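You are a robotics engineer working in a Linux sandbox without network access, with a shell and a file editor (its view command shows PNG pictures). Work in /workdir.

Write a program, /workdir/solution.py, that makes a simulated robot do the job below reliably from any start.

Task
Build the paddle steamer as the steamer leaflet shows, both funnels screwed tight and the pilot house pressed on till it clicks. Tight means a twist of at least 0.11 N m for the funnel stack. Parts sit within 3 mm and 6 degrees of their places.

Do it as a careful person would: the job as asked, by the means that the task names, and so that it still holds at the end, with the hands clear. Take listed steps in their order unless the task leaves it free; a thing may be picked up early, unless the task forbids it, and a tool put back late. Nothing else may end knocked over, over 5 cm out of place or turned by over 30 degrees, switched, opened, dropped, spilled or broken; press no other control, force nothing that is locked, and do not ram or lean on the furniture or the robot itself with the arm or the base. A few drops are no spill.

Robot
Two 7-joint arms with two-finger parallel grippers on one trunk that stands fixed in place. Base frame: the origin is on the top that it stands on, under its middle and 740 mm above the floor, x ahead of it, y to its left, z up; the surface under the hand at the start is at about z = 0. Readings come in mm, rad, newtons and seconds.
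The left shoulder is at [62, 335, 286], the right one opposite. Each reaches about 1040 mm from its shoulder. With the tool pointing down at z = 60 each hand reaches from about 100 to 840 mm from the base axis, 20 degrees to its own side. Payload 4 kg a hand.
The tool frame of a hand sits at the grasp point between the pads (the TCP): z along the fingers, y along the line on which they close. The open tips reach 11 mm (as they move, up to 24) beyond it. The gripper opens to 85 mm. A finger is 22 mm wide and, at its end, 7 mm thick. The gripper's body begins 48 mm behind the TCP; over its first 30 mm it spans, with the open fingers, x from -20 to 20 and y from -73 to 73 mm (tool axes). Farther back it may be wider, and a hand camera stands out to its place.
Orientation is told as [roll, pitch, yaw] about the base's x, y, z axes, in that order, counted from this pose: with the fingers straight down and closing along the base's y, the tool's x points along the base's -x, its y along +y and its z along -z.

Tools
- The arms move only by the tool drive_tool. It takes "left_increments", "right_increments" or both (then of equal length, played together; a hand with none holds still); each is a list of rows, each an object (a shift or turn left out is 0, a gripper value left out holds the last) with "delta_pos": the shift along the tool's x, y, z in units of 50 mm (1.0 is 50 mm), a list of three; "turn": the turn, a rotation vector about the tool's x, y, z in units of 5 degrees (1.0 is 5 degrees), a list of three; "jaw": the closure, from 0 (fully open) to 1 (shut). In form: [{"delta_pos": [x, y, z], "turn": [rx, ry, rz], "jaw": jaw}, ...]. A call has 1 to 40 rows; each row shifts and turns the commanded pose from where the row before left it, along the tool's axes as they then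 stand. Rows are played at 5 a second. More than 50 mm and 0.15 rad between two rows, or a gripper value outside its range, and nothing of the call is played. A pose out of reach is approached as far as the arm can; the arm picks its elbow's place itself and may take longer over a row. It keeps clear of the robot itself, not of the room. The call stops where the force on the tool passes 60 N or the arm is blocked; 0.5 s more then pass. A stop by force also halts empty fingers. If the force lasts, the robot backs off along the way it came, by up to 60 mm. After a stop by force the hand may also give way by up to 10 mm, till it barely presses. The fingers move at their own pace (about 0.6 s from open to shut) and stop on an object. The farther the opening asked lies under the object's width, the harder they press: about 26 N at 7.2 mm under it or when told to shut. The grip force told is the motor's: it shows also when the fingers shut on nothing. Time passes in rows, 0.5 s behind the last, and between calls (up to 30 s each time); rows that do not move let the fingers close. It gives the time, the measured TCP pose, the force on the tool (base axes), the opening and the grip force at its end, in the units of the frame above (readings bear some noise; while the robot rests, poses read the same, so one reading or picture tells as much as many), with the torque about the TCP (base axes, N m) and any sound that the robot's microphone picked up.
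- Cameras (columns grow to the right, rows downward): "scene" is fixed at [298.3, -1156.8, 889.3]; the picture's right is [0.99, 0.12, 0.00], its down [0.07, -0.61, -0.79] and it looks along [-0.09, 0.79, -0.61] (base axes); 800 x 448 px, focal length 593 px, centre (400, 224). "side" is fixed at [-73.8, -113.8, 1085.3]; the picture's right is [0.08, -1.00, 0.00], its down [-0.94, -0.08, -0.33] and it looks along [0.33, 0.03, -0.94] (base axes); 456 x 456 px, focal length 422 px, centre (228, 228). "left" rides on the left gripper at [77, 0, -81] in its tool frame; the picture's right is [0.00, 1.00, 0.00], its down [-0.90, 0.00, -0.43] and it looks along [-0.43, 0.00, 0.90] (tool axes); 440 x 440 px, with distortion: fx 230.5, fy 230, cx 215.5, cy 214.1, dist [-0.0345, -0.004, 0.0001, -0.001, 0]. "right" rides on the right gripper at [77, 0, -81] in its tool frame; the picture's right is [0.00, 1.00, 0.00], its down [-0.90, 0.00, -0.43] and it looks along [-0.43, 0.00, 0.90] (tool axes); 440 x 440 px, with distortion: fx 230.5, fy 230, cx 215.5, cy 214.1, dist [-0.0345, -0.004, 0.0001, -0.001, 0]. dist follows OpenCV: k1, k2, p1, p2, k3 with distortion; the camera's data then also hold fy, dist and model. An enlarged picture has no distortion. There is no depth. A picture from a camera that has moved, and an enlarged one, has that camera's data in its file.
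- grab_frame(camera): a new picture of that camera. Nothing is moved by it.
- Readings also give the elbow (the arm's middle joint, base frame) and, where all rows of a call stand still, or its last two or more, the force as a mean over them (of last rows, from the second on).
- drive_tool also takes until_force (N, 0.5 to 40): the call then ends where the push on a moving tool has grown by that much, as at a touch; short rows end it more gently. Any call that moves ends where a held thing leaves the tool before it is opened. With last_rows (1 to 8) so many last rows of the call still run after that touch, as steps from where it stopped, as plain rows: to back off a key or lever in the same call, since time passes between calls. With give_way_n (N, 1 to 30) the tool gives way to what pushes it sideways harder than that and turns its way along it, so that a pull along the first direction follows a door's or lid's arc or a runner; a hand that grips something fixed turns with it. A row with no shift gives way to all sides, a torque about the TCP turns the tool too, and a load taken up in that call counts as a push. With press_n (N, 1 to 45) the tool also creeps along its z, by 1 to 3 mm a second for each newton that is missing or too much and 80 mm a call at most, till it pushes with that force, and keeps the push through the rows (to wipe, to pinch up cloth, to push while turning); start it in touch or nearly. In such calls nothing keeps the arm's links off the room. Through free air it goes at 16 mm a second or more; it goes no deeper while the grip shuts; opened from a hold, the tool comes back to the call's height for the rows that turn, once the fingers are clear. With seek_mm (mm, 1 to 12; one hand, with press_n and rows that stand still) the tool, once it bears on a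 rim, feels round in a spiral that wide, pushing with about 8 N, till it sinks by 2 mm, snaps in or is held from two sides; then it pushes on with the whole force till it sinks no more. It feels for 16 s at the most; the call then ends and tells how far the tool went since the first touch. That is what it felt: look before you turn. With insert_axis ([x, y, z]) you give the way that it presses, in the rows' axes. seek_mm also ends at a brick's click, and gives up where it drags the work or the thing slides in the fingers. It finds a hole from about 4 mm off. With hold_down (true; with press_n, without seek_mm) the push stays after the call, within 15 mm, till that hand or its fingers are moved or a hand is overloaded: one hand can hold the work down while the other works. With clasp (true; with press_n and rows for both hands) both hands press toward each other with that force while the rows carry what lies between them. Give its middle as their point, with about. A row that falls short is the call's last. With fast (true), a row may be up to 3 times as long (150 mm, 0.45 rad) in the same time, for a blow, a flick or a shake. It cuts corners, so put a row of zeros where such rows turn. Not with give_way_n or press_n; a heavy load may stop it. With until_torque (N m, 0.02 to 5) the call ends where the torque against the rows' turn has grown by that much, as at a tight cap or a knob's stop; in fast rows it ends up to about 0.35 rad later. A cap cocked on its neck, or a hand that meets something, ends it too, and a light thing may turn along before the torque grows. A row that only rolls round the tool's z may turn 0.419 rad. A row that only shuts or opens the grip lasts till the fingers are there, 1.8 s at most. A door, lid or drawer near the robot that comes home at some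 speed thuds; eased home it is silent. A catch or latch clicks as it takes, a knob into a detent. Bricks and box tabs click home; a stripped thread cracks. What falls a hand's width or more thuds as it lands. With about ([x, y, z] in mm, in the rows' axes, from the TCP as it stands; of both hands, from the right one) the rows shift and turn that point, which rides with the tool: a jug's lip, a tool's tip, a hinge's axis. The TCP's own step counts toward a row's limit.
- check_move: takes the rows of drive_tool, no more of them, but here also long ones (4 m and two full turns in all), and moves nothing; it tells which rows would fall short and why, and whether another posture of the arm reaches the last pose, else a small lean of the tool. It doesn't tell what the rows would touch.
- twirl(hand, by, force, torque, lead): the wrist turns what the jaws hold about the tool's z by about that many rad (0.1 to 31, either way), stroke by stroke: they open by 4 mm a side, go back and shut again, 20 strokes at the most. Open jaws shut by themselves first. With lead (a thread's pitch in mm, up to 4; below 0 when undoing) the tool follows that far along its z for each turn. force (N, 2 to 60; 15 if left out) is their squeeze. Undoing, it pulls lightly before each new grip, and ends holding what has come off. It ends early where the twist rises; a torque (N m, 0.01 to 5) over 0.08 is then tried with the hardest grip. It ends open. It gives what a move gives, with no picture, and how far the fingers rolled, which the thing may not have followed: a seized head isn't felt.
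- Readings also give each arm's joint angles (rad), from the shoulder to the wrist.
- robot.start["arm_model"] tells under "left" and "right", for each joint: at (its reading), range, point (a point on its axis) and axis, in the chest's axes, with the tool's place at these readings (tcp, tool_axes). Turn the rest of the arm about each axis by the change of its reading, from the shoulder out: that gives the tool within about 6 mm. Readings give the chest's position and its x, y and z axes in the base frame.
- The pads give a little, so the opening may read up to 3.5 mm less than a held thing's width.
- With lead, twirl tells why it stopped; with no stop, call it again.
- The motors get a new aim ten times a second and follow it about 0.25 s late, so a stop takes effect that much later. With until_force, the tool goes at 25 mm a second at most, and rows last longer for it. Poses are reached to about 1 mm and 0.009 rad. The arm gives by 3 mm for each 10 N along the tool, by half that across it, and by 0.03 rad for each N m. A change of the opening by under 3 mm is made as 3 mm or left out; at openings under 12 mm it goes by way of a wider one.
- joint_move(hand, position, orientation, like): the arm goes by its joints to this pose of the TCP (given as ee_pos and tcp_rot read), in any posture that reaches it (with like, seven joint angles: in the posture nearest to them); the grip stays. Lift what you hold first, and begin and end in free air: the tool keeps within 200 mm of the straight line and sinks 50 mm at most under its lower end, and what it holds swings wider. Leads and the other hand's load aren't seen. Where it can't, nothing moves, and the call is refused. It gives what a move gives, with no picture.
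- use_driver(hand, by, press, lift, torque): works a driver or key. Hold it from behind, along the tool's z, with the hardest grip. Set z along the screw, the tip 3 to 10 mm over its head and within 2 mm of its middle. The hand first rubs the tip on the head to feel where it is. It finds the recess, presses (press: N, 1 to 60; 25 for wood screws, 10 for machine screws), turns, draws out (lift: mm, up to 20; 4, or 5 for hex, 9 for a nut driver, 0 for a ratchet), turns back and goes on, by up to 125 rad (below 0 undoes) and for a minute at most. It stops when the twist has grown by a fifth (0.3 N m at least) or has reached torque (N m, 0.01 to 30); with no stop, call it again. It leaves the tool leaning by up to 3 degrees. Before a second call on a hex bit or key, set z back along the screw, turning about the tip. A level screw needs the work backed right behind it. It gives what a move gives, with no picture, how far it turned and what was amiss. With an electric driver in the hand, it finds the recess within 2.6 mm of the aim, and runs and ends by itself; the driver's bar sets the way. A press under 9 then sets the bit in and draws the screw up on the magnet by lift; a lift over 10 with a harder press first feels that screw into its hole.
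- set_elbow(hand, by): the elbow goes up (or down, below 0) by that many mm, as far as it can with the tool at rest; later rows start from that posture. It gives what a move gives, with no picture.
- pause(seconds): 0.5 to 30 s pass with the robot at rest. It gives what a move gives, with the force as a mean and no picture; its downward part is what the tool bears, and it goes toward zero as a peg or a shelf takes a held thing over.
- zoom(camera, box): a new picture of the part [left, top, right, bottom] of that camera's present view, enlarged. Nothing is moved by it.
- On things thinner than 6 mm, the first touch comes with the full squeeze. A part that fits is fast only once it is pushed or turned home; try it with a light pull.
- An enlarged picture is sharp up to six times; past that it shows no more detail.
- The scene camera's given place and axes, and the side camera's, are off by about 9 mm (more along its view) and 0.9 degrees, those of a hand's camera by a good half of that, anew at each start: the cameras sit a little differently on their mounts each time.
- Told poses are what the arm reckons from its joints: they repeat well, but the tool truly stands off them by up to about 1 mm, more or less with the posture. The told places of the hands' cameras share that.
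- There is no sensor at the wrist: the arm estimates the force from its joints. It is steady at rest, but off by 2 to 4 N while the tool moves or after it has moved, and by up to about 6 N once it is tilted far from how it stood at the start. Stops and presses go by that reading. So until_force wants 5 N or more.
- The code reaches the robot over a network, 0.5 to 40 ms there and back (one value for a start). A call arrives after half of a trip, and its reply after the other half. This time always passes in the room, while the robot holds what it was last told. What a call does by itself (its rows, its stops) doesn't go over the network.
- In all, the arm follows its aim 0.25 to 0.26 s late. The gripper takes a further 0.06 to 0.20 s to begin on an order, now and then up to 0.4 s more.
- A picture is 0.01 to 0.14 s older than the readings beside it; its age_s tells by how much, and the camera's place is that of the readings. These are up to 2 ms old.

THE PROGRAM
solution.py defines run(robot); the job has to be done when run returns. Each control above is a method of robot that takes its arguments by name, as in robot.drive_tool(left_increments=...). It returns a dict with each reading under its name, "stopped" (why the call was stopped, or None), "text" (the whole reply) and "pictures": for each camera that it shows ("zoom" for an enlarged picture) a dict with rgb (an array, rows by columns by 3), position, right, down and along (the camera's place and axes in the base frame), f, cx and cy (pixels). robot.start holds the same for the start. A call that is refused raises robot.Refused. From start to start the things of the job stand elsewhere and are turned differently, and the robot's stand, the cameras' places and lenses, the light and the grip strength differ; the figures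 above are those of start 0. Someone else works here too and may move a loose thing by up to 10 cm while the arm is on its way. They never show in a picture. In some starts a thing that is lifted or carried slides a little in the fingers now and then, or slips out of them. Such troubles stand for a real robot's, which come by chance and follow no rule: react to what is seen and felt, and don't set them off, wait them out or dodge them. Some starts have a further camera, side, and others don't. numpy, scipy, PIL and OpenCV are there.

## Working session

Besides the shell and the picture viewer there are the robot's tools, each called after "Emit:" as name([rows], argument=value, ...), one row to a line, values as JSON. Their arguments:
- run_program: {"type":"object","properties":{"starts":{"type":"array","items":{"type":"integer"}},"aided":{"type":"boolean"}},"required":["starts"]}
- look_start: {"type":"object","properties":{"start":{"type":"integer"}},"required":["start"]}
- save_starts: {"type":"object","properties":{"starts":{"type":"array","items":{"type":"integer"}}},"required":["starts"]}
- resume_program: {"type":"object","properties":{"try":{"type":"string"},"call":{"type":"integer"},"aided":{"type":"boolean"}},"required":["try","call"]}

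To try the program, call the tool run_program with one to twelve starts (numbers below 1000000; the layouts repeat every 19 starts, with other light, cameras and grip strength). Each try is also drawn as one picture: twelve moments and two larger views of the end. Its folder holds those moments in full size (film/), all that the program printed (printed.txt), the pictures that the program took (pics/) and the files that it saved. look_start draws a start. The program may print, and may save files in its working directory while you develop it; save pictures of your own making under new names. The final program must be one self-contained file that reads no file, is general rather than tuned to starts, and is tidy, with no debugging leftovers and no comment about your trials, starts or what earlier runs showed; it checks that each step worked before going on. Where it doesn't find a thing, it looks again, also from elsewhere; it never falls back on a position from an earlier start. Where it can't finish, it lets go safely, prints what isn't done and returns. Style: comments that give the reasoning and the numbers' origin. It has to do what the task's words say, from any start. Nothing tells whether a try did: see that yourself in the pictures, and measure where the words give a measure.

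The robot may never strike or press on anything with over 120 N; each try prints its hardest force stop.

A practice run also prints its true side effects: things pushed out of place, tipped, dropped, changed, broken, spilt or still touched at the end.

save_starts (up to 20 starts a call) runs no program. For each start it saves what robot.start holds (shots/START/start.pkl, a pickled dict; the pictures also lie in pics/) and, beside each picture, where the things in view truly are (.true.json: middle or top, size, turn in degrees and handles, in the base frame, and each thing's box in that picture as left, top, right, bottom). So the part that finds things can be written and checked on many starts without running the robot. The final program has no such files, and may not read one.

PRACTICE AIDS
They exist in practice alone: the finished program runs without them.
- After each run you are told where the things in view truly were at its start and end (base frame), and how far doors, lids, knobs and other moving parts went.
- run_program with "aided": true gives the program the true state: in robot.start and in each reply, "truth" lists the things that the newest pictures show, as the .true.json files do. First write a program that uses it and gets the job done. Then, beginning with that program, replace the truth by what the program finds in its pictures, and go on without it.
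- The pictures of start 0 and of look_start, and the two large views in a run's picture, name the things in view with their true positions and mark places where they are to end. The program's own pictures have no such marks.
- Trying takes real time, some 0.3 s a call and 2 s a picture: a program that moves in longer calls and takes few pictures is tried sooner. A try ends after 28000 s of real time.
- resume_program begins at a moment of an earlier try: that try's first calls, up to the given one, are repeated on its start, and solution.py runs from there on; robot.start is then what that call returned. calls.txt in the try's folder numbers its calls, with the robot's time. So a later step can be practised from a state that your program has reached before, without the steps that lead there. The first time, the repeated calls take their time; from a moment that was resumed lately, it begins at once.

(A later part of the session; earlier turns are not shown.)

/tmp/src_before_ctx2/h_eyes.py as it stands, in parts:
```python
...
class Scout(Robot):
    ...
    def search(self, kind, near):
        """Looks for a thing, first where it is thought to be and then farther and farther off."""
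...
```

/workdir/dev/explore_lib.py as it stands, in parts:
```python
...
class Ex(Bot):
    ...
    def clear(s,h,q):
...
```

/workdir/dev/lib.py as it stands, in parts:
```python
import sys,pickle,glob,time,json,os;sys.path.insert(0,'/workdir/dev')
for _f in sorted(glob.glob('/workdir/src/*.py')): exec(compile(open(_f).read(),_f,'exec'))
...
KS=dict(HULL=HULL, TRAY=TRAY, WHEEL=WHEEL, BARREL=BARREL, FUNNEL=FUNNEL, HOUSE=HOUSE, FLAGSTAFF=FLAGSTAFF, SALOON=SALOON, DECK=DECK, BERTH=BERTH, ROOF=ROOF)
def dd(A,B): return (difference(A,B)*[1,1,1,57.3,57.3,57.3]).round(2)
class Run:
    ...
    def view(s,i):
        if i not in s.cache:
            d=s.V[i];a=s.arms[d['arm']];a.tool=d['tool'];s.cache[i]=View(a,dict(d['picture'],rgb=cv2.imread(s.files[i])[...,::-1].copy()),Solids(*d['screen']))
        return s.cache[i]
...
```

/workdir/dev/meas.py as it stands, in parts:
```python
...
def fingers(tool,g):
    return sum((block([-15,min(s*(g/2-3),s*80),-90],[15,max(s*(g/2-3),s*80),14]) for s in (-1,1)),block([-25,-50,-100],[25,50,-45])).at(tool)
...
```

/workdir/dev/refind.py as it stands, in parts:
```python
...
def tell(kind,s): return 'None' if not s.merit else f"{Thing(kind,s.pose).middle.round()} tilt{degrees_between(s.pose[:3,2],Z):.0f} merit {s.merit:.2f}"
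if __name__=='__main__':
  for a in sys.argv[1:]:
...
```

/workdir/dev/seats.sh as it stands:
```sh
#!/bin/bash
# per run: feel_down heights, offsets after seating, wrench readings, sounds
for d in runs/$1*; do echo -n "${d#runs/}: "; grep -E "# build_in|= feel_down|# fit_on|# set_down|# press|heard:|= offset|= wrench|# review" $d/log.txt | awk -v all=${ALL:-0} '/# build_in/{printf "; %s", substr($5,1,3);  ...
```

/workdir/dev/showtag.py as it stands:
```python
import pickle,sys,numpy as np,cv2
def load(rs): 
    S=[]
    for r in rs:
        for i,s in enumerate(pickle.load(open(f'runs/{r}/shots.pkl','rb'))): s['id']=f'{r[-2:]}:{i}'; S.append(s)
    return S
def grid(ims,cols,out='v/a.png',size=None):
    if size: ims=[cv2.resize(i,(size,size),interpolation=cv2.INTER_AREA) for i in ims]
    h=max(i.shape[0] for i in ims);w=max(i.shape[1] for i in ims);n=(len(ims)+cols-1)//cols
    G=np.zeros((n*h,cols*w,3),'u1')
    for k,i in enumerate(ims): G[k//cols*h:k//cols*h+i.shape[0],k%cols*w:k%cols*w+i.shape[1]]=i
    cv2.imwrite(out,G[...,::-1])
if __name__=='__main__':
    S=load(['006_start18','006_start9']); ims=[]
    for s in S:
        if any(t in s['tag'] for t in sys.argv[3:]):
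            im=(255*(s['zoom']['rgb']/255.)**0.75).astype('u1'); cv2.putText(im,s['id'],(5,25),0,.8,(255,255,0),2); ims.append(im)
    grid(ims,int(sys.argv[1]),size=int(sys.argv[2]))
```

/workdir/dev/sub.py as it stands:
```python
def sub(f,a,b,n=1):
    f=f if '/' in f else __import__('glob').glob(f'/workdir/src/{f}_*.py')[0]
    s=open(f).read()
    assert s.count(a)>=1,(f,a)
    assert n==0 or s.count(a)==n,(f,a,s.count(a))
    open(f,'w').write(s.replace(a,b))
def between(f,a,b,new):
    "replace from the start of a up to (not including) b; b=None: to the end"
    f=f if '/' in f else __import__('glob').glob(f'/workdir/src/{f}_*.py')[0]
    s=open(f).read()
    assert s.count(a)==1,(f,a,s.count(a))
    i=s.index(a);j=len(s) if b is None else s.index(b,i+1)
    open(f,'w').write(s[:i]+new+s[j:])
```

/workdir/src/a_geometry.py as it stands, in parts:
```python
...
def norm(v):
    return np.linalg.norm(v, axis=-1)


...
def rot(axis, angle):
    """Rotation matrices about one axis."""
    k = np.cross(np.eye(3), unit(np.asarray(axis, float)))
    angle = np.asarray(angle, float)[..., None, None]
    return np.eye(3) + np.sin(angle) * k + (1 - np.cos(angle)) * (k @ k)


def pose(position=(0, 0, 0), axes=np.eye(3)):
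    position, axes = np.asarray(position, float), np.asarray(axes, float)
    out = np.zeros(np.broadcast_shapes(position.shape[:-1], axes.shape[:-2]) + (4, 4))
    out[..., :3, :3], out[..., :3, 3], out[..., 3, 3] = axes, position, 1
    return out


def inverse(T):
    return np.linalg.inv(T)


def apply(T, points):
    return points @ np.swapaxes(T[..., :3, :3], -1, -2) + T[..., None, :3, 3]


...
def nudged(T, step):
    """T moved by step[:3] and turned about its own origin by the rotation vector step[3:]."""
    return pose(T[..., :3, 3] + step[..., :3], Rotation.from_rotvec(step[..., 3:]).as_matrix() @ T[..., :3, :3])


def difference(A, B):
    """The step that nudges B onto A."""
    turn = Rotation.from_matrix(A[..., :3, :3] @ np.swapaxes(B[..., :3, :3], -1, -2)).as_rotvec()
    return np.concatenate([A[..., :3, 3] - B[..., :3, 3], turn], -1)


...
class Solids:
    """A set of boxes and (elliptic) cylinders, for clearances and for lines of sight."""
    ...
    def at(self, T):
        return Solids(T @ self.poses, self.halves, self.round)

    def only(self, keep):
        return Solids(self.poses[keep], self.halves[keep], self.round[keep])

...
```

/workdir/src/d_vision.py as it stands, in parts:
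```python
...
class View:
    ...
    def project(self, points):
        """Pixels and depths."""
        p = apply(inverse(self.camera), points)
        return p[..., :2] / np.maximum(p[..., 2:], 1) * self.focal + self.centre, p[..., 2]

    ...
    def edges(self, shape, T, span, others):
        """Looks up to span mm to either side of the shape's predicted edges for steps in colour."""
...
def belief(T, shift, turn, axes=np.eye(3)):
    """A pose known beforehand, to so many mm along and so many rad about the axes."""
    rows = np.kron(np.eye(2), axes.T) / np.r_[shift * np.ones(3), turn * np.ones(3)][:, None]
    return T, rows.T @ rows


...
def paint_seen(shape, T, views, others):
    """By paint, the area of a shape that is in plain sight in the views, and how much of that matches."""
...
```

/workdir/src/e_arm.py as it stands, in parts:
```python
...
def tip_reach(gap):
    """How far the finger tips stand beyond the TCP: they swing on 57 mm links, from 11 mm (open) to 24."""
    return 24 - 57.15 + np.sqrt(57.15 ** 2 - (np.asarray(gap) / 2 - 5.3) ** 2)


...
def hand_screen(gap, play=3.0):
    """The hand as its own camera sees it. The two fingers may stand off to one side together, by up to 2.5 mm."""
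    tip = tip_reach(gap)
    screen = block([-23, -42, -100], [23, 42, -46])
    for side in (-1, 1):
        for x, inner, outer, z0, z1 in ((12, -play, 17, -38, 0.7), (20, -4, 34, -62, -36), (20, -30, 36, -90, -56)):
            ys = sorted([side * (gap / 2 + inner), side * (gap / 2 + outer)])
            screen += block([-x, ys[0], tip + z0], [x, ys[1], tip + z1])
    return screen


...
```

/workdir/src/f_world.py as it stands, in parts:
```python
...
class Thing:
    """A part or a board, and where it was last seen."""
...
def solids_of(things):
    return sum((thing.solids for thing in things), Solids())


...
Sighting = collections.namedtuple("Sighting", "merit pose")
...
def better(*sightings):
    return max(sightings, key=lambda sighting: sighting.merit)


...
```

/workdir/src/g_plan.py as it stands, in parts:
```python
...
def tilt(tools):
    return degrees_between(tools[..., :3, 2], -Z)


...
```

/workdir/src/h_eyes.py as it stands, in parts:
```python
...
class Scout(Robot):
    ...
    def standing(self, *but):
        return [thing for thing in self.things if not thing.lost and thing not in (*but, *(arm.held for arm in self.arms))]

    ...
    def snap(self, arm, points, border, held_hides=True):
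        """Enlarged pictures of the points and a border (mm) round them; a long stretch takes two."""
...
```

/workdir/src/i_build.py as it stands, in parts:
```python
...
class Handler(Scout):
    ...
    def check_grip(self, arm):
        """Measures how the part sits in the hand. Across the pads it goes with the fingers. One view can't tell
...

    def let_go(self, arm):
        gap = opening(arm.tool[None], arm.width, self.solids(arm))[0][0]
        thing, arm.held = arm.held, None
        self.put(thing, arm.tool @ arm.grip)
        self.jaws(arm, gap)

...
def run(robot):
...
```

```bash
cd /workdir && cat dev/appendix.py dev/sub.py; ls runs | tail -45 | tr '\n' ' '; grep -n "grip" runs/021_start60/log.txt | head -20 | cut -c1-200
```

```text
# ---- development only: logging ----
import pickle, time, traceback
np.set_printoptions(precision=2, suppress=True, linewidth=200)
_LOG, _VIEWS, _EVENTS, _S = open('log.txt', 'w', buffering=1), [], [], dict(t=0, n=0, depth=0, truth=[], quiet=0)
_KINDS = dict(HULL=HULL, TRAY=TRAY, WHEEL=WHEEL, BARREL=BARREL, FUNNEL=FUNNEL, HOUSE=HOUSE, FLAGSTAFF=FLAGSTAFF, SALOON=SALOON, DECK=DECK, BERTH=BERTH, ROOF=ROOF)
def _name(x): return next((k for k, v in _KINDS.items() if v is x or v.shape is x), 'HULL')
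def _say(*a): print(f"{_S['n']:4d} {_S['t']:6.1f} " + ' ' * _S['depth'] + ' '.join(map(str, a)), file=_LOG)
def _sol(s): return s and (s.poses.astype('f4'), s.halves.astype('f4'), s.round)
def _p(T): return f"{T[:3,3].round(1)} zyz{Rotation.from_matrix(T[:3,:3]@rot(Y,1e-6)).as_euler('ZYZ',degrees=True).round(1)}"
def _d(A, B): return (difference(A, B) * [1, 1, 1, 57.3, 57.3, 57.3]).round(2)
def _show(x):
    if isinstance(x, Thing): return f"{_name(x.kind)}@{x.middle.round()}"
    if isinstance(x, Kind): return _name(x)
    if isinstance(x, Arm): return x.name
    if isinstance(x, Plan): return f"plan {_name(x.thing.kind)} {x.arm.name} cost {x.cost:.1f} w{x.width} tip{(x.tool@[0,0,tip_reach(x.width),1])[:3].round(1)} tilt{tilt(x.tool):.0f} {'direct' if x.goal is None else _p(x.goal)}"
    if isinstance(x, np.ndarray): return _p(x) if x.shape == (4, 4) else str(x.round(3)) if x.size < 8 else '..'
    if isinstance(x, (list, Solids, dict)): return '..'
    if isinstance(x, tuple): return ' '.join(map(_show, x))
    return f"{x:.2f}" if isinstance(x, float) else str(x)
_View = View
class View(_View):
    def __init__(self, arm, picture, screen):
        _View.__init__(self, arm, picture, screen)
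        self.index = len(_VIEWS)
        _VIEWS.append(dict(arm=arm.name, tool=arm.tool, picture={k: v for k, v in picture.items() if k != 'rgb'}, screen=_sol(screen), n=_S['n']))
_fit, _support, _find = fit, sighting, find
def fit(shape, T, views, span, others, prior=None, ground=None, calibrate=False):
    cal = {v.arm.name: (v.arm.camera_error, v.arm.balance) for v in views}
    out = _fit(shape, T, views, span, others, prior, ground, calibrate)
    _S['fit'] = f"e{len(_EVENTS)} fit {_name(shape)} v{views[0].index}-{views[-1].index} span{span:.0f} moved{_d(out[0], T)} share {out[1]:.2f}"
    _EVENTS.append(dict(kind=_name(shape), T=T, views=[v.index for v in views], span=span, others=_sol(others), prior=prior, ground=_sol(ground), calibrate=calibrate, out=out, cal=cal))
    if calibrate: _say(_S['fit'], views[-1].arm.camera_error * [1, 1, 1, 57.3, 57.3, 57.3])
    return out
def sighting(kind, T, share, views, others):
    out = _support(kind, T, share, views, others)
    seen, matched = paint_seen(kind.shape, T, views, others)
    _say('~' * _S['quiet'] + _S['fit'], f"merit {out.merit:.2f}", ' '.join(f"{i}:{b/a:.2f}" for i, (a, b) in enumerate(zip(seen, matched)) if a > .04 * seen.sum()))
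    return out
def find(kind, views, known, room, rng):
    _S['quiet'] += 1
    merit, T = out = _find(kind, views, known, room, rng)
    _S['quiet'] -= 1
    _EVENTS.append(dict(find=_name(kind), views=[v.index for v in views], known=[(_name(t.kind), t.pose) for t in known], room=_sol(room), out=T, cal={v.arm.name: (v.arm.camera_error, v.arm.balance) for v in views}))
    _say(f"e{len(_EVENTS)-1} find", _name(kind), None if T is None else f"{Thing(kind, T).middle.round(1)} {_p(T)} merit={merit:.2f}")
    return out
_call = Robot.call
class _Spy:
    def __init__(s, robot): s.r, s.start, s.Refused = robot, robot.start, robot.Refused
    def __getattr__(s, k):
        def f(**a):
            try: _S['reply'] = getattr(s.r, k)(**a); return _S['reply']
            except s.Refused as e: _S['why'] = f"{e} {({k: np.round(v, 2) for k, v in a.items() if k in ('position', 'orientation', 'like')})}"; raise
        return f
def call(self, arm, control, **arguments):
    _S['n'] += 1; _S['reply'] = None; aim = arm.aim; t0 = _S['t']
    try: return _call(self, arm, control, **arguments)
    finally:
        reply = _S['reply']
        if reply is None: _say('REFUSED', control, _S.get('why'), arm.joints)
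        else:
            _S['t'] = reply.get('t', _S['t'])
            if control != 'zoom':
                extra = {k: (np.round(v, 2) if isinstance(v, list) else v) for k, v in arguments.items() if k not in ('hand', 'position', 'orientation', 'like') and 'incr' not in k}
                odd = [l for l in reply['text'].split('\n') if not l.startswith(('left_', 'right_', 't:', 'chest')) and 'joints allow a turn' not in l]
                _say('>', control[:5], arm.name[0], len(arguments.get(arm.name + '_increments', [])), extra or '', arm.tool[:3, 3], f"tilt{tilt(arm.tool):.0f} gap{arm.gap:.1f}/{reply.get(arm.name + '_finger_force', 0):.0f} F{np.array(reply.get(arm.name + '_force'))} M{arm.moment}",
                     f"err{_d(arm.tool, aim)[:3]}" if control == 'drive_tool' else '', ('STOP ' + reply['stopped'][:200]) if reply['stopped'] else '', '|', ' / '.join(odd).replace(reply['stopped'] or '@@', '')[:600])
                _S.setdefault('keys', set()).update(reply)
Robot.call = call
_STATES = []
def _state(b): _STATES.append(dict(room=_sol(b.room), things=[(_name(t.kind), t.pose, t.seat, t.lost) for t in b.things], arms=[dict(joints=a.joints, tool=a.tool, aim=a.aim, gap=a.gap, grip=a.grip, width=a.width, held=a.held and b.things.index(a.held)) for a in b.arms]))
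def _wrap(cls, name):
    f = getattr(cls, name)
    def g(self, *a, **k):
        _say('#', name, *map(_show, a)); _S['depth'] += 1; t0 = time.process_time()
        try: out = f(self, *a, **k)
        except Exception as e:
            if not hasattr(e, 'said'): _say('!!', name, type(e).__name__, e, f's{len(_STATES)}'); e.said = 1; _state(self)
            raise
        finally: _S['depth'] -= 1
        if out is not None: _say('=', name, _show(out), f"cpu{time.process_time()-t0:.0f}")
        return out
    setattr(cls, name, g)
for _n in ('calibrate', 'regain'): _wrap(Scout, _n)
for _c in (Handler, Builder):
    for _n in [n for n in vars(_c) if not n.startswith('_') and n not in ('lower', 'over', 'confirm', 'push', 'in_place', 'choose', 'onward', 'inspect', 'advance', 'check_grip', 'shift') and callable(vars(_c)[n])]: _wrap(_c, _n)
_check = Handler.check_grip
def check_grip(self, arm):
    g, n = arm.grip, len(_EVENTS); _S['quiet'] += 1
    try: _check(self, arm)
    finally: _S['quiet'] -= 1
    _say(f"e{n}+{len(_EVENTS)-n-1} grip", _name(arm.held.kind), 'change', _d(arm.grip, g), f"share {_EVENTS[n]['out'][1]:.2f} best {max(e['out'][1] for e in _EVENTS[n:]):.2f}")
Handler.check_grip = check_grip
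_run = run
def run(robot):
    try: _run(_Spy(robot))
    except Exception:
        _say(traceback.format_exc()); print(traceback.format_exc()[-600:])
    finally:
        _say('keys', [k for k in _S.get('keys', ()) if not k.startswith(('left', 'right'))], 'cpu', time.process_time())
        pickle.dump(dict(views=_VIEWS, events=_EVENTS, states=_STATES), open('events.pkl', 'wb'))
def sub(f,a,b,n=1):
    f=f if '/' in f else __import__('glob').glob(f'/workdir/src/{f}_*.py')[0]
    s=open(f).read()
    assert s.count(a)>=1,(f,a)
    assert n==0 or s.count(a)==n,(f,a,s.count(a))
    open(f,'w').write(s.replace(a,b))
def between(f,a,b,new):
    "replace from the start of a up to (not including) b; b=None: to the end"
    f=f if '/' in f else __import__('glob').glob(f'/workdir/src/{f}_*.py')[0]
    s=open(f).read()
    assert s.count(a)==1,(f,a,s.count(a))
    i=s.index(a);j=len(s) if b is None else s.index(b,i+1)
    open(f,'w').write(s[:i]+new+s[j:])
009_start56 010_start0 010_start2 011_start2 012_start2 013_start0 013_start2 013_start4 013_start5 014_start0 014_start2 014_start4 014_start5 015_start0 016_start0 017_start2 018_start0 018_start11 018_start2 018_start4 018_start5 018_start9 019_start1 019_start10 019_start13 019_start17 019_start3 019_start6 019_start7 020_start12 020_start14 020_start3 020_start8 021_start57 021_start58 021_start59 021_start60 021_start61 021_start62 021_start66 021_start67 021_start69 021_start72 021_start73 021_start75 616:  65  136.5   e717+2 grip BARREL change [ 0.02 -0.65  0.11 -0.01  0.13  0.  ] share 0.93 best 0.93
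626:  73  145.0   e721+2 grip BARREL change [-0.15 -0.35 -0.58 -0.1   0.42  0.  ] share 0.93 best 0.93
629:  77  150.4   e726+9 grip BARREL change [ 0.13 -0.1  -0.03 -0.01 -0.06 -0.  ] share 0.90 best 0.90
635:  82  155.1   e738+9 grip BARREL change [ 1.75  0.34 -0.9   0.14  3.68  0.01] share 0.81 best 0.82
690:  97  178.9   e791+9 grip BARREL change [-0.12  1.44  0.02 -0.43 -0.77 -0.  ] share 0.90 best 0.90
701: 106  190.2   e803+9 grip BARREL change [ 1.05 -0.02 -0.07  0.42  1.25  0.  ] share 0.92 best 0.93
704: 110  196.0   e816+2 grip BARREL change [-0.09  0.01 -0.19  0.16 -0.07 -0.  ] share 0.93 best 0.94
710: 115  200.3   e822+2 grip BARREL change [ 0.34  0.16 -0.19  0.8   0.27 -0.  ] share 0.95 best 0.95
776: 130  220.2   e873+9 grip WHEEL change [-0.19  1.73 -0.06  1.79 -0.02 -0.14] share 0.45 best 0.85
786: 138  230.9   e885+9 grip WHEEL change [-0.7  -0.01  0.12 -0.1  -0.09  0.05] share 0.82 best 0.84
789: 142  236.9   e898+9 grip WHEEL change [ 0.37 -0.09  0.3   0.06  0.54  0.07] share 0.84 best 0.85
795: 147  243.2   e911+9 grip WHEEL change [-0.11 -0.16 -0.18 -0.15  0.39  0.  ] share 0.87 best 0.88
850: 169  268.5   e955+2 grip SALOON change [-0.27  0.32  0.36  0.07 -0.06 -0.01] share 0.96 best 0.96
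862: 180  288.5   e960+2 grip SALOON change [-0.89 -0.95 -0.32 -0.26 -0.09  0.1 ] share 0.96 best 0.96
865: 185  290.6   e966+2 grip SALOON change [ 0.09 -0.11  0.08 -0.   -0.03 -0.04] share 0.98 best 0.98
871: 191  299.3   e972+2 grip SALOON change [ 0.17  0.25 -0.05  0.43  0.25 -0.04] share 0.93 best 0.95
910: 215  326.4   e993+2 grip DECK change [-0.09  0.98 -0.24  0.25  0.13  0.17] share 0.98 best 0.98
920: 224  335.6   e998+2 grip DECK change [ 0.79 -0.69 -0.23 -0.08 -0.09  0.06] share 0.97 best 0.97
923: 229  338.1   e1004+2 grip DECK change [-0.17 -0.07 -0.2  -0.07  0.02  0.07] share 0.95 best 0.95
929: 235  346.2   e1010+2 grip DECK change [-0.05  0.13  0.19  0.16 -0.12 -0.  ] share 0.95 best 0.95
```

```bash
cd /workdir && cat > /tmp/p1.py <<'EOF'
import sys; sys.path.insert(0,'/workdir/dev')
from sub import *
sub('e','''            ys = sorted([side * (gap / 2 + inner), side * (gap / 2 + outer)])
''','''            ys = sorted([side * max(gap / 2 + inner, min(gap / 2 - play, 8)), side * (gap / 2 + outer)])
''')
between('i','    def check_grip(self, arm):','    def let_go(self, arm):','''    def check_grip(self, arm):
        """Measures how the part sits in the hand. Across the pads it goes with the fingers. One view can't tell
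        its distance well, so along the pads the old grip stands unless the part has plainly slid (most likely
        downwards) or swung."""
        shape, old, axes = arm.held.kind.shape, arm.tool @ arm.grip, arm.tool[:3, :3]
        views = self.snap(arm, apply(old, shape.corners), 10, held_hides=False)
        pads, others = arm.tool @ pose((tip_reach(arm.width) - 8) * Z), solids_of(self.standing())
        shown = paint_seen(shape, old, views, others)[0].sum() + 1

        def best(T, moves, span, prior):
            found = []
            for start in pads @ pose(moves[:, :3], rot(Y, moves[:, 3])) @ inverse(pads) @ T:
                new, share = fit(shape, start, views, span, others, prior)
                change = difference(new @ inverse(T) @ pads, pads) / [2.5, 2.5, 5, 0.12, 0.12, 0.12]
                # A pose that would hide most of the part fits anything, so that counts against it.
                share *= min(1, 0.3 + paint_seen(shape, new, views, others)[0].sum() / shown)
                found.append(Sighting(share - 0.01 * change @ change, new))
            return better(*found)

        merit, T = best(old, np.outer([0, -1.5, 1.5], [0, 1, 0, 0]), 1.5, belief(old, [0.6, 2, 0.6], 0.02, axes))
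        if merit < 0.9:
            moves = np.array([(0, 0, slide, turn) for slide in range(-8, 13, 4) for turn in (0, -0.2, 0.2)])
            prior = belief(T, [2, 2, 4], 0.1)[1] + belief(T, [9, 2, 9], [0.02, 9, 0.02], axes)[1]
            T = better(Sighting(merit + 0.06, T), best(T, moves, 2.5, (T, prior))).pose
        arm.grip = inverse(arm.tool) @ T

''')
EOF
python3 /tmp/p1.py
cat > dev/gr.py <<'EOF'
# gr.py run..: replays the grip checks with the present code
import sys; sys.path.insert(0,'/workdir/dev')
from lib import *
import re,types
_fit=fit; FITS=[]
def fit(*a,**k):
    out=_fit(*a,**k); FITS.append(out); return out
def checks(R):
    width=None
    for l in open(R.dir+'/log.txt'):
        m=re.search(r'# pick_up plan \w+ \w+ cost \S+ w([\d.]+)',l)
        if m: width=float(m[1]); j=0
        m=re.search(r'e(\d+)\+(\d+) grip (\w+) change \[([^\]]*)\]',l)
        if m: yield int(m[1]),int(m[2]),m[3],np.array(m[4].split(),float),width,j; j+=1
def replay(R,k,width,T=None):
    e=R.E[k]; views=[R.view(i) for i in e['views']]; a=views[0].arm; a.tool=views[0].tool
    for i,v in zip(e['views'],views):
        s=Solids(*R.V[i]['screen']); gap=2*(abs(apply(inverse(a.tool),s.poses[1:2,:3,3])[0,1])-10)
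        v.screen=hand_screen(gap,-3).at(a.tool)+s.only(np.arange(len(s.round))>=7)
    a.held,a.width,a.grip=Thing(KS[e['kind']],e['T']),width,inverse(a.tool)@e['T'] if T is None else T
    g=a.grip; other=types.SimpleNamespace(solids=Solids(*e['others']))
    FITS.clear(); Handler.check_grip(types.SimpleNamespace(snap=lambda *a,**k:views,standing=lambda:[other]),a)
    share=next(s for T,s in FITS if np.allclose(T,a.tool@a.grip))
    return g,a.grip,max(s for _,s in FITS[:3]),share,a.tool
if __name__=='__main__':
    out=[]
    for name in sys.argv[1:]:
        R=Run(name); grip=None
        for k,n,kind,change,width,j in checks(R):
            g,new,s0,s1,tool=replay(R,k,width,grip if j else None); grip=new
            old=nudged(inverse(tool)@R.E[k]['T'],change/[1,1,1,57.3,57.3,57.3]); d=dd(new,g); do=dd(new,old)
            out.append((name,k,kind,j,s0,s1,d,do,new))
            if norm(d[[0,2]])>2 or norm(do[:3])>2 or s1<.6: print(name,k,kind,j,f'{s0:.2f} {s1:.2f} tilt{tilt(tool):.0f} new',d.round(1),'vs old',do.round(1),flush=True)
        R.cache.clear()
    pickle.dump(out,open(f'/tmp/gr_{sys.argv[1]}.pkl','wb'))
EOF
export OMP_NUM_THREADS=1 OPENBLAS_NUM_THREADS=1
(time python3 dev/gr.py 021_start60 021_start66 021_start69 021_start57 021_start58 021_start61 > /tmp/g1.txt 2>&1) 2>&1 | grep real &
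(python3 dev/gr.py 021_start73 021_start59 021_start62 021_start72 021_start75 021_start67 > /tmp/g2.txt 2>&1) ; wait; cat /tmp/g1.txt /tmp/g2.txt | sed -E 's/ +/ /g; s/021_start//' | cut -c1-170
```

```text
real	0m0.718s
Traceback (most recent call last):
 File "/workdir/dev/gr.py", line 30, in <module>
 g,new,s0,s1,tool=replay(R,k,width,grip if j else None); grip=new
 ~~~~~~^^^^^^^^^^^^^^^^^^^^^^^^^^^^^^^
 File "/workdir/dev/gr.py", line 23, in replay
 share=next(s for T,s in FITS if np.allclose(T,a.tool@a.grip))
StopIteration
Traceback (most recent call last):
 File "/workdir/dev/gr.py", line 30, in <module>
 g,new,s0,s1,tool=replay(R,k,width,grip if j else None); grip=new
 ~~~~~~^^^^^^^^^^^^^^^^^^^^^^^^^^^^^^^
 File "/workdir/dev/gr.py", line 23, in replay
 share=next(s for T,s in FITS if np.allclose(T,a.tool@a.grip))
StopIteration
```

```bash
cd /workdir && sed -i 's/^def checks(R):/import lib; lib.fit=fit\ndef checks(R):/' dev/gr.py && cat > dev/grall.sh <<'EOF'
#!/bin/bash
export OMP_NUM_THREADS=1 OPENBLAS_NUM_THREADS=1
(time python3 dev/gr.py 021_start60 021_start66 021_start69 021_start57 021_start58 021_start61 > /tmp/g1.txt 2>&1) 2>&1 | grep real &
(python3 dev/gr.py 021_start73 021_start59 021_start62 021_start72 021_start75 021_start67 > /tmp/g2.txt 2>&1) ; wait; cat /tmp/g1.txt /tmp/g2.txt | sed -E 's/ +/ /g; s/021_start//; s/\[ /[/g; s/ \]/]/g' | cut -c1-170
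EOF
chmod +x dev/grall.sh; dev/grall.sh
```

```text
real	1m43.367s
60 738 BARREL 3 0.81 0.81 tilt1 new [1.8 0.3 -1. 0.1 3.7 0.] vs old [0.1 -0. -0.1 0. -0. -0.]
60 1414 FLAGSTAFF 0 0.56 0.69 tilt15 new [4. 0.2 -2.6 0.4 7.4 -0.2] vs old [6.7 -2.5 -10.6 3. 3.2 0.9]
60 1426 FLAGSTAFF 1 0.71 0.71 tilt11 new [-1.1 -1.6 -0.4 -1.1 -0. -0.2] vs old [6.2 0.1 -5.3 -0.5 5.9 0.3]
60 1439 FLAGSTAFF 2 0.68 0.68 tilt14 new [-0.4 -0.5 -0.1 0.6 -0.2 0.] vs old [5.8 -0.5 -4.9 0.9 7.2 0.]
60 1452 FLAGSTAFF 3 0.72 0.72 tilt15 new [0.1 0.4 -0.1 -0. 0.6 -0.2] vs old [-0.3 -0.4 13.2 3.6 -4.7 -1.1]
66 681 BARREL 1 0.53 0.72 tilt15 new [-0.6 -0.6 -4.9 -0.1 -3. -0.1] vs old [-12.9 -0. 17.4 -2.2 19.8 -1.1]
69 761 BARREL 3 0.74 0.79 tilt33 new [0.3 -0.2 -4.4 0.1 -1.3 0.1] vs old [1.1 0.1 -1.6 -0.4 -0.8 -0.3]
69 1541 FLAGSTAFF 0 0.85 0.85 tilt15 new [0.3 0.6 -0.1 -0.8 0.3 -2.7] vs old [-6.2 0.1 9.3 -1.2 -4.8 -2.6]
57 1732 FUNNEL 1 0.55 0.86 tilt0 new [2.4 0.3 0.8 -0.3 -0.2 -0.] vs old [-0. -0. 0.1 -0. 0.1 0.]
58 1106 BERTH 1 0.37 0.97 tilt30 new [6.9 -0.7 7. -0.3 11.5 -0.6] vs old [-0. 0.1 0. -0.1 -0. -0.1]
58 1393 FUNNEL 1 0.59 0.92 tilt1 new [2.4 -0.8 0.3 0.2 -0.3 0.] vs old [-0. -0. 0.1 -0. 0. 0.]
58 1578 HOUSE 1 0.80 0.95 tilt2 new [-0.9 1. 4.8 -0.1 -1.2 -0.2] vs old [0. -0. 0. -0. 0.1 0.1]
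61 1360 FUNNEL 0 0.73 0.73 tilt41 new [1.9 -0.1 -1. 0.1 0.5 0.1] vs old [0. 0.4 -0. -0.3 0. -0.3]
73 821 WHEEL 1 0.39 0.85 tilt16 new [-1.6 -1.9 -4.2 -0.4 0.9 0.] vs old [0.1 -0. -0.4 0.1 -0.3 0.]
73 1274 FUNNEL 1 0.86 0.94 tilt1 new [-1.9 0.2 3.4 -0.5 0.1 0.] vs old [-1. -0. 1.8 0. 0.1 -0.]
73 1573 FLAGSTAFF 3 0.84 0.84 tilt3 new [-1.2 -0.3 0.3 -0.1 -3.2 -2.3] vs old [-6.1 -1.2 10.8 0.1 8.6 -3.]
59 1426 SALOON 1 0.99 0.99 tilt30 new [-0.1 1.2 3.6 0.3 -3.5 0.1] vs old [0. -0. -0. 0. -0. 0.]
59 1458 DECK 1 0.95 0.95 tilt0 new [-2.4 -1.2 0.1 -0.1 -0.1 -0.1] vs old [0. -0. -0.1 -0. -0. 0.]
59 1875 FLAGSTAFF 2 0.94 0.94 tilt0 new [-0. 0.3 0.2 0.1 0.2 0.] vs old [-1.4 1.8 3.1 -2.2 1.3 2.9]
59 1888 FLAGSTAFF 3 0.98 0.98 tilt2 new [0.1 -0.4 -0.8 0.8 1.3 5.6] vs old [-4.4 -1.2 4.3 3. 1.7 2.8]
59 1900 FLAGSTAFF 4 0.70 0.95 tilt2 new [0.5 0.2 -3.9 -0.4 -1.1 0.8] vs old [-2.8 -3. 1.4 5.2 -0.5 0.2]
59 1913 FLAGSTAFF 5 0.95 0.95 tilt5 new [0.1 -0. -0.1 -0. 0.2 -0.] vs old [-3.3 -2.8 1.9 4.9 -0.2 -4.]
59 1926 FLAGSTAFF 6 0.97 0.97 tilt5 new [0. 0. -0.1 -0.2 1.5 0.6] vs old [2.4 -0.1 -2.7 -0.1 -1.8 3.2]
59 2042 HOUSE 1 0.47 0.79 tilt2 new [-0.4 -0.1 4.8 -0.1 -0.2 0.] vs old [1.2 -0. -2.1 -0.7 -0.4 -0.3]
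59 2056 HOUSE 2 0.85 0.85 tilt2 new [-0.3 0.1 0.2 0. 0.2 0.2] vs old [1.2 0.1 -1.8 -1. -0.2 -0.3]
62 1094 FUNNEL 1 0.92 0.92 tilt60 new [-2.1 -1. -0.2 0.1 -0.6 0.1] vs old [0.1 -0.2 -0.2 0.1 -0. 0.1]
62 1400 HOUSE 1 0.85 0.85 tilt6 new [-0.1 0.4 0.7 -0.4 -0.7 0.] vs old [-1. -0.2 1.8 0.2 1.6 0.1]
62 1410 HOUSE 2 0.88 0.88 tilt6 new [-0.1 -0.3 0. -0.2 0.5 0.1] vs old [-1.1 -0. 1.9 0.1 1.5 -0.]
62 1441 HOUSE 2 0.88 0.88 tilt61 new [0.2 0.2 -0.2 -0.2 0. -0.1] vs old [2. 0.7 -2. 1.1 1.2 0.8]
72 985 DECK 1 0.99 0.99 tilt0 new [2.8 1.1 -0.4 -0. -0.3 0.1] vs old [0. 0. 0. 0. 0.1 0.]
75 984 WHEEL 1 0.76 0.93 tilt34 new [-0.1 -0.3 -5.3 0.8 -1.5 0.8] vs old [0.1 0. -0.3 -0.1 -0.1 -0.1]
75 1052 SALOON 1 0.45 0.94 tilt15 new [1.1 -0.3 10.7 -0.1 1.7 0.1] vs old [-0. 0.1 -0.1 -0.3 -0.1 0.1]
75 1255 BERTH 1 0.97 0.97 tilt0 new [2.2 -0.4 -0.4 0. -0.3 -0.1] vs old [0. 0.1 0.2 -0.2 0.2 -0.]
75 1449 FUNNEL 4 0.77 0.94 tilt2 new [-5. -0.3 -0.4 1.2 -4.9 -0.] vs old [0. -0. -0. 0. 0. -0.]
```

```bash
cd /workdir && cat > dev/gw.py <<'EOF'
# gw.py cols run e..: replayed grip checks: before (yellow), after (cyan)
import sys; sys.path.insert(0,'/workdir/dev')
from gr import *
ims=[]
for a in sys.argv[2:]:
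    if 'start' in a: R=Run(a); C={c[0]:c for c in checks(R)}; continue
    k=int(a); g,new,s0,s1,tool=replay(R,k,C[k][4]); sh=KS[C[k][2]].shape
    for i in R.E[k]['views']:
        v=R.view(i); im=(255*(v.rgb/255.)**.7).astype('u1'); z=max(1,round(600/len(im))); im=cv2.resize(im,None,fx=z,fy=z,interpolation=2)
        for T,c in ((tool@g,(255,255,0)),(tool@new,(0,255,255))):
            m=v.edges(sh,T,1,Solids())
            if m is not None:
                for u in v.project(m[0])[0]: cv2.circle(im,tuple(int(x) for x in ((u+.5)*z-.5)*16),22,c,-1,cv2.LINE_AA,4)
        cv2.putText(im,f"{R.n} e{k} {s0:.2f} {s1:.2f}",(4,26),0,.9,(255,255,0),2); ims.append(im)
grid(ims,int(sys.argv[1]),size=int(os.environ.get('S',0)) or 400)
EOF
python3 dev/gw.py 3 021_start60 1414 738 021_start66 681 021_start69 761 021_start75 984 021_start59 2042
```

```text
(no output)
```

View /workdir/v/a.png

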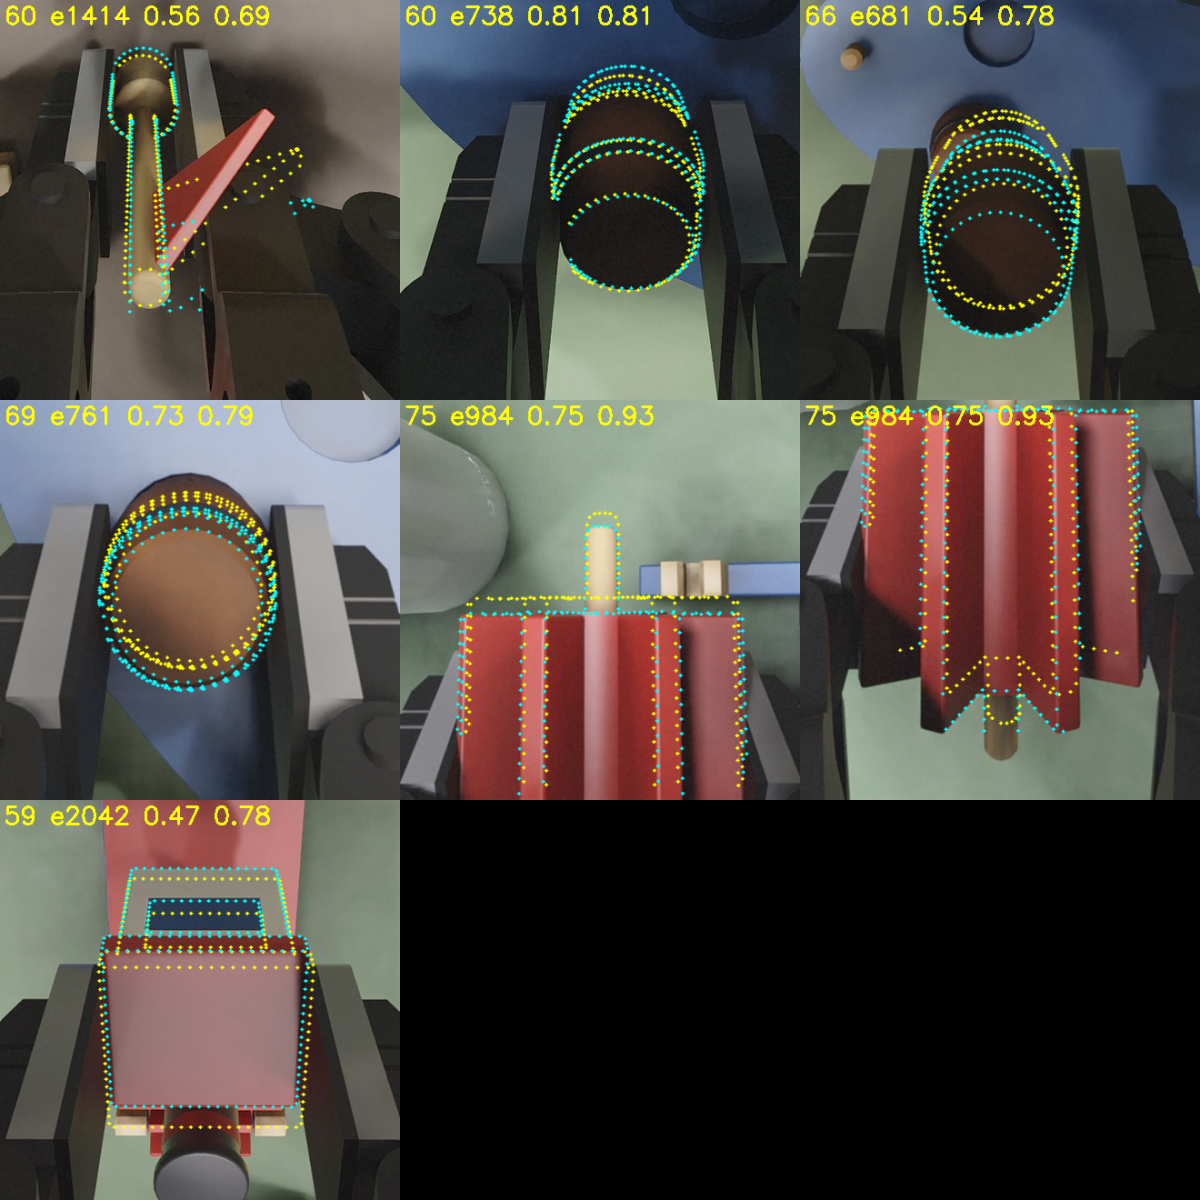

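```bash
cd /workdir && for r in 019 020 021; do dev/seats.sh $r | sed -E 's/: .*; FLA/: FLA/' | cut -c1-260; done 2>&1 | head -30
```

```text
bash: line 202: dev/seats.sh: Permission denied
bash: line 202: dev/seats.sh: Permission denied
bash: line 202: dev/seats.sh: Permission denied
```

```bash
cd /workdir && chmod +x dev/*.sh; for r in 019 020 021; do W=3000 dev/seats.sh $r | grep FLA | sed -E 's/: .*; FLA/: FLA/; s/; REV.*//; s/_start/ /' | cut -c1-230; done 2>&1 | head -30
```

```text
020 12: FLA
020 14: FLA fit -0.7 (0.1 -0.8 0.4 0.6); HOU fit 0.2 (0.3 -0.2 2.1 0.3) press 1.1 [snap] (0.3 -2.5 2.6 0.0)
020 8: FLA fit 0.5 (0.1 -0.4 0.3 0.5); HOU fit -0.1 (0.9 -0.8 1.8 0.2) press 0.9 [snap] (0.7 -2.7 1.9 0.2)
021 57: FLA fit -1.1 (0.3 -0.9 0.2 0.8); HOU set 3.2 set 0.3 fit -0.2 (1.0 -0.7 2.1 0.8) press 1.2 [snap] (0.7 -1.2 2.1 0.6)
021 58: FLA fit -2.1 (0.3 -0.6 0.3 12.2) fit -0.6 (0.5 -0.3 0.2 0.4); HOU fit -1.0 (0.9 0.1 1.8 0.3) press 1.7 [snap] (0.8 -1.1 2.1 0.7)
021 59: FLA fit 12.4 1.3 fit 11.5 1.3 (0.6 -2.1 0.6 4.9) fit -0.8 (0.3 -0.4 0.4 0.2); HOU fit 4.0 [thud] set 3.7 fit -0.7 (0.6 -0.4 1.3 0.2) press 0.6 [snap] (0.6 -2.3 1.3 0.3)
021 60: FLA fit -4.0 fit set set set set set set set set set set set set set set set
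021 61: FLA [thud]
021 62: FLA fit -0.1 (0.3 -0.6 0.1 1.9); HOU set 3.5 set -0.2 fit 4.3 (0.7 -1.2 2.1 0.2) press 2.0 [snap] (0.6 -1.2 1.9 0.2)
021 67: FLA set 1.3
021 69: FLA set fit set set set set set set set set set set set set set set set
021 72: FLA fit -0.9 (0.3 -0.7 0.4 0.8); HOU fit 7.8 [snap /] -0.3 (1.9 -1.5 0.7 0.3)
021 73: FLA fit -0.7 (0.2 -0.8 0.4 4.9) fit -0.4 (0.3 -0.5 0.3 4.2) fit 1.7 (0.4 -0.7 0.4 9.0) fit 1.0 fit set set set set set set set set set set set set
021 75: FLA fit 0.1 (0.2 -0.0 0.7 2.0); HOU fit -0.1 (1.6 -0.4 1.5 0.9) press 0.8 [snap] (1.5 -0.4 0.5 1.2)
```

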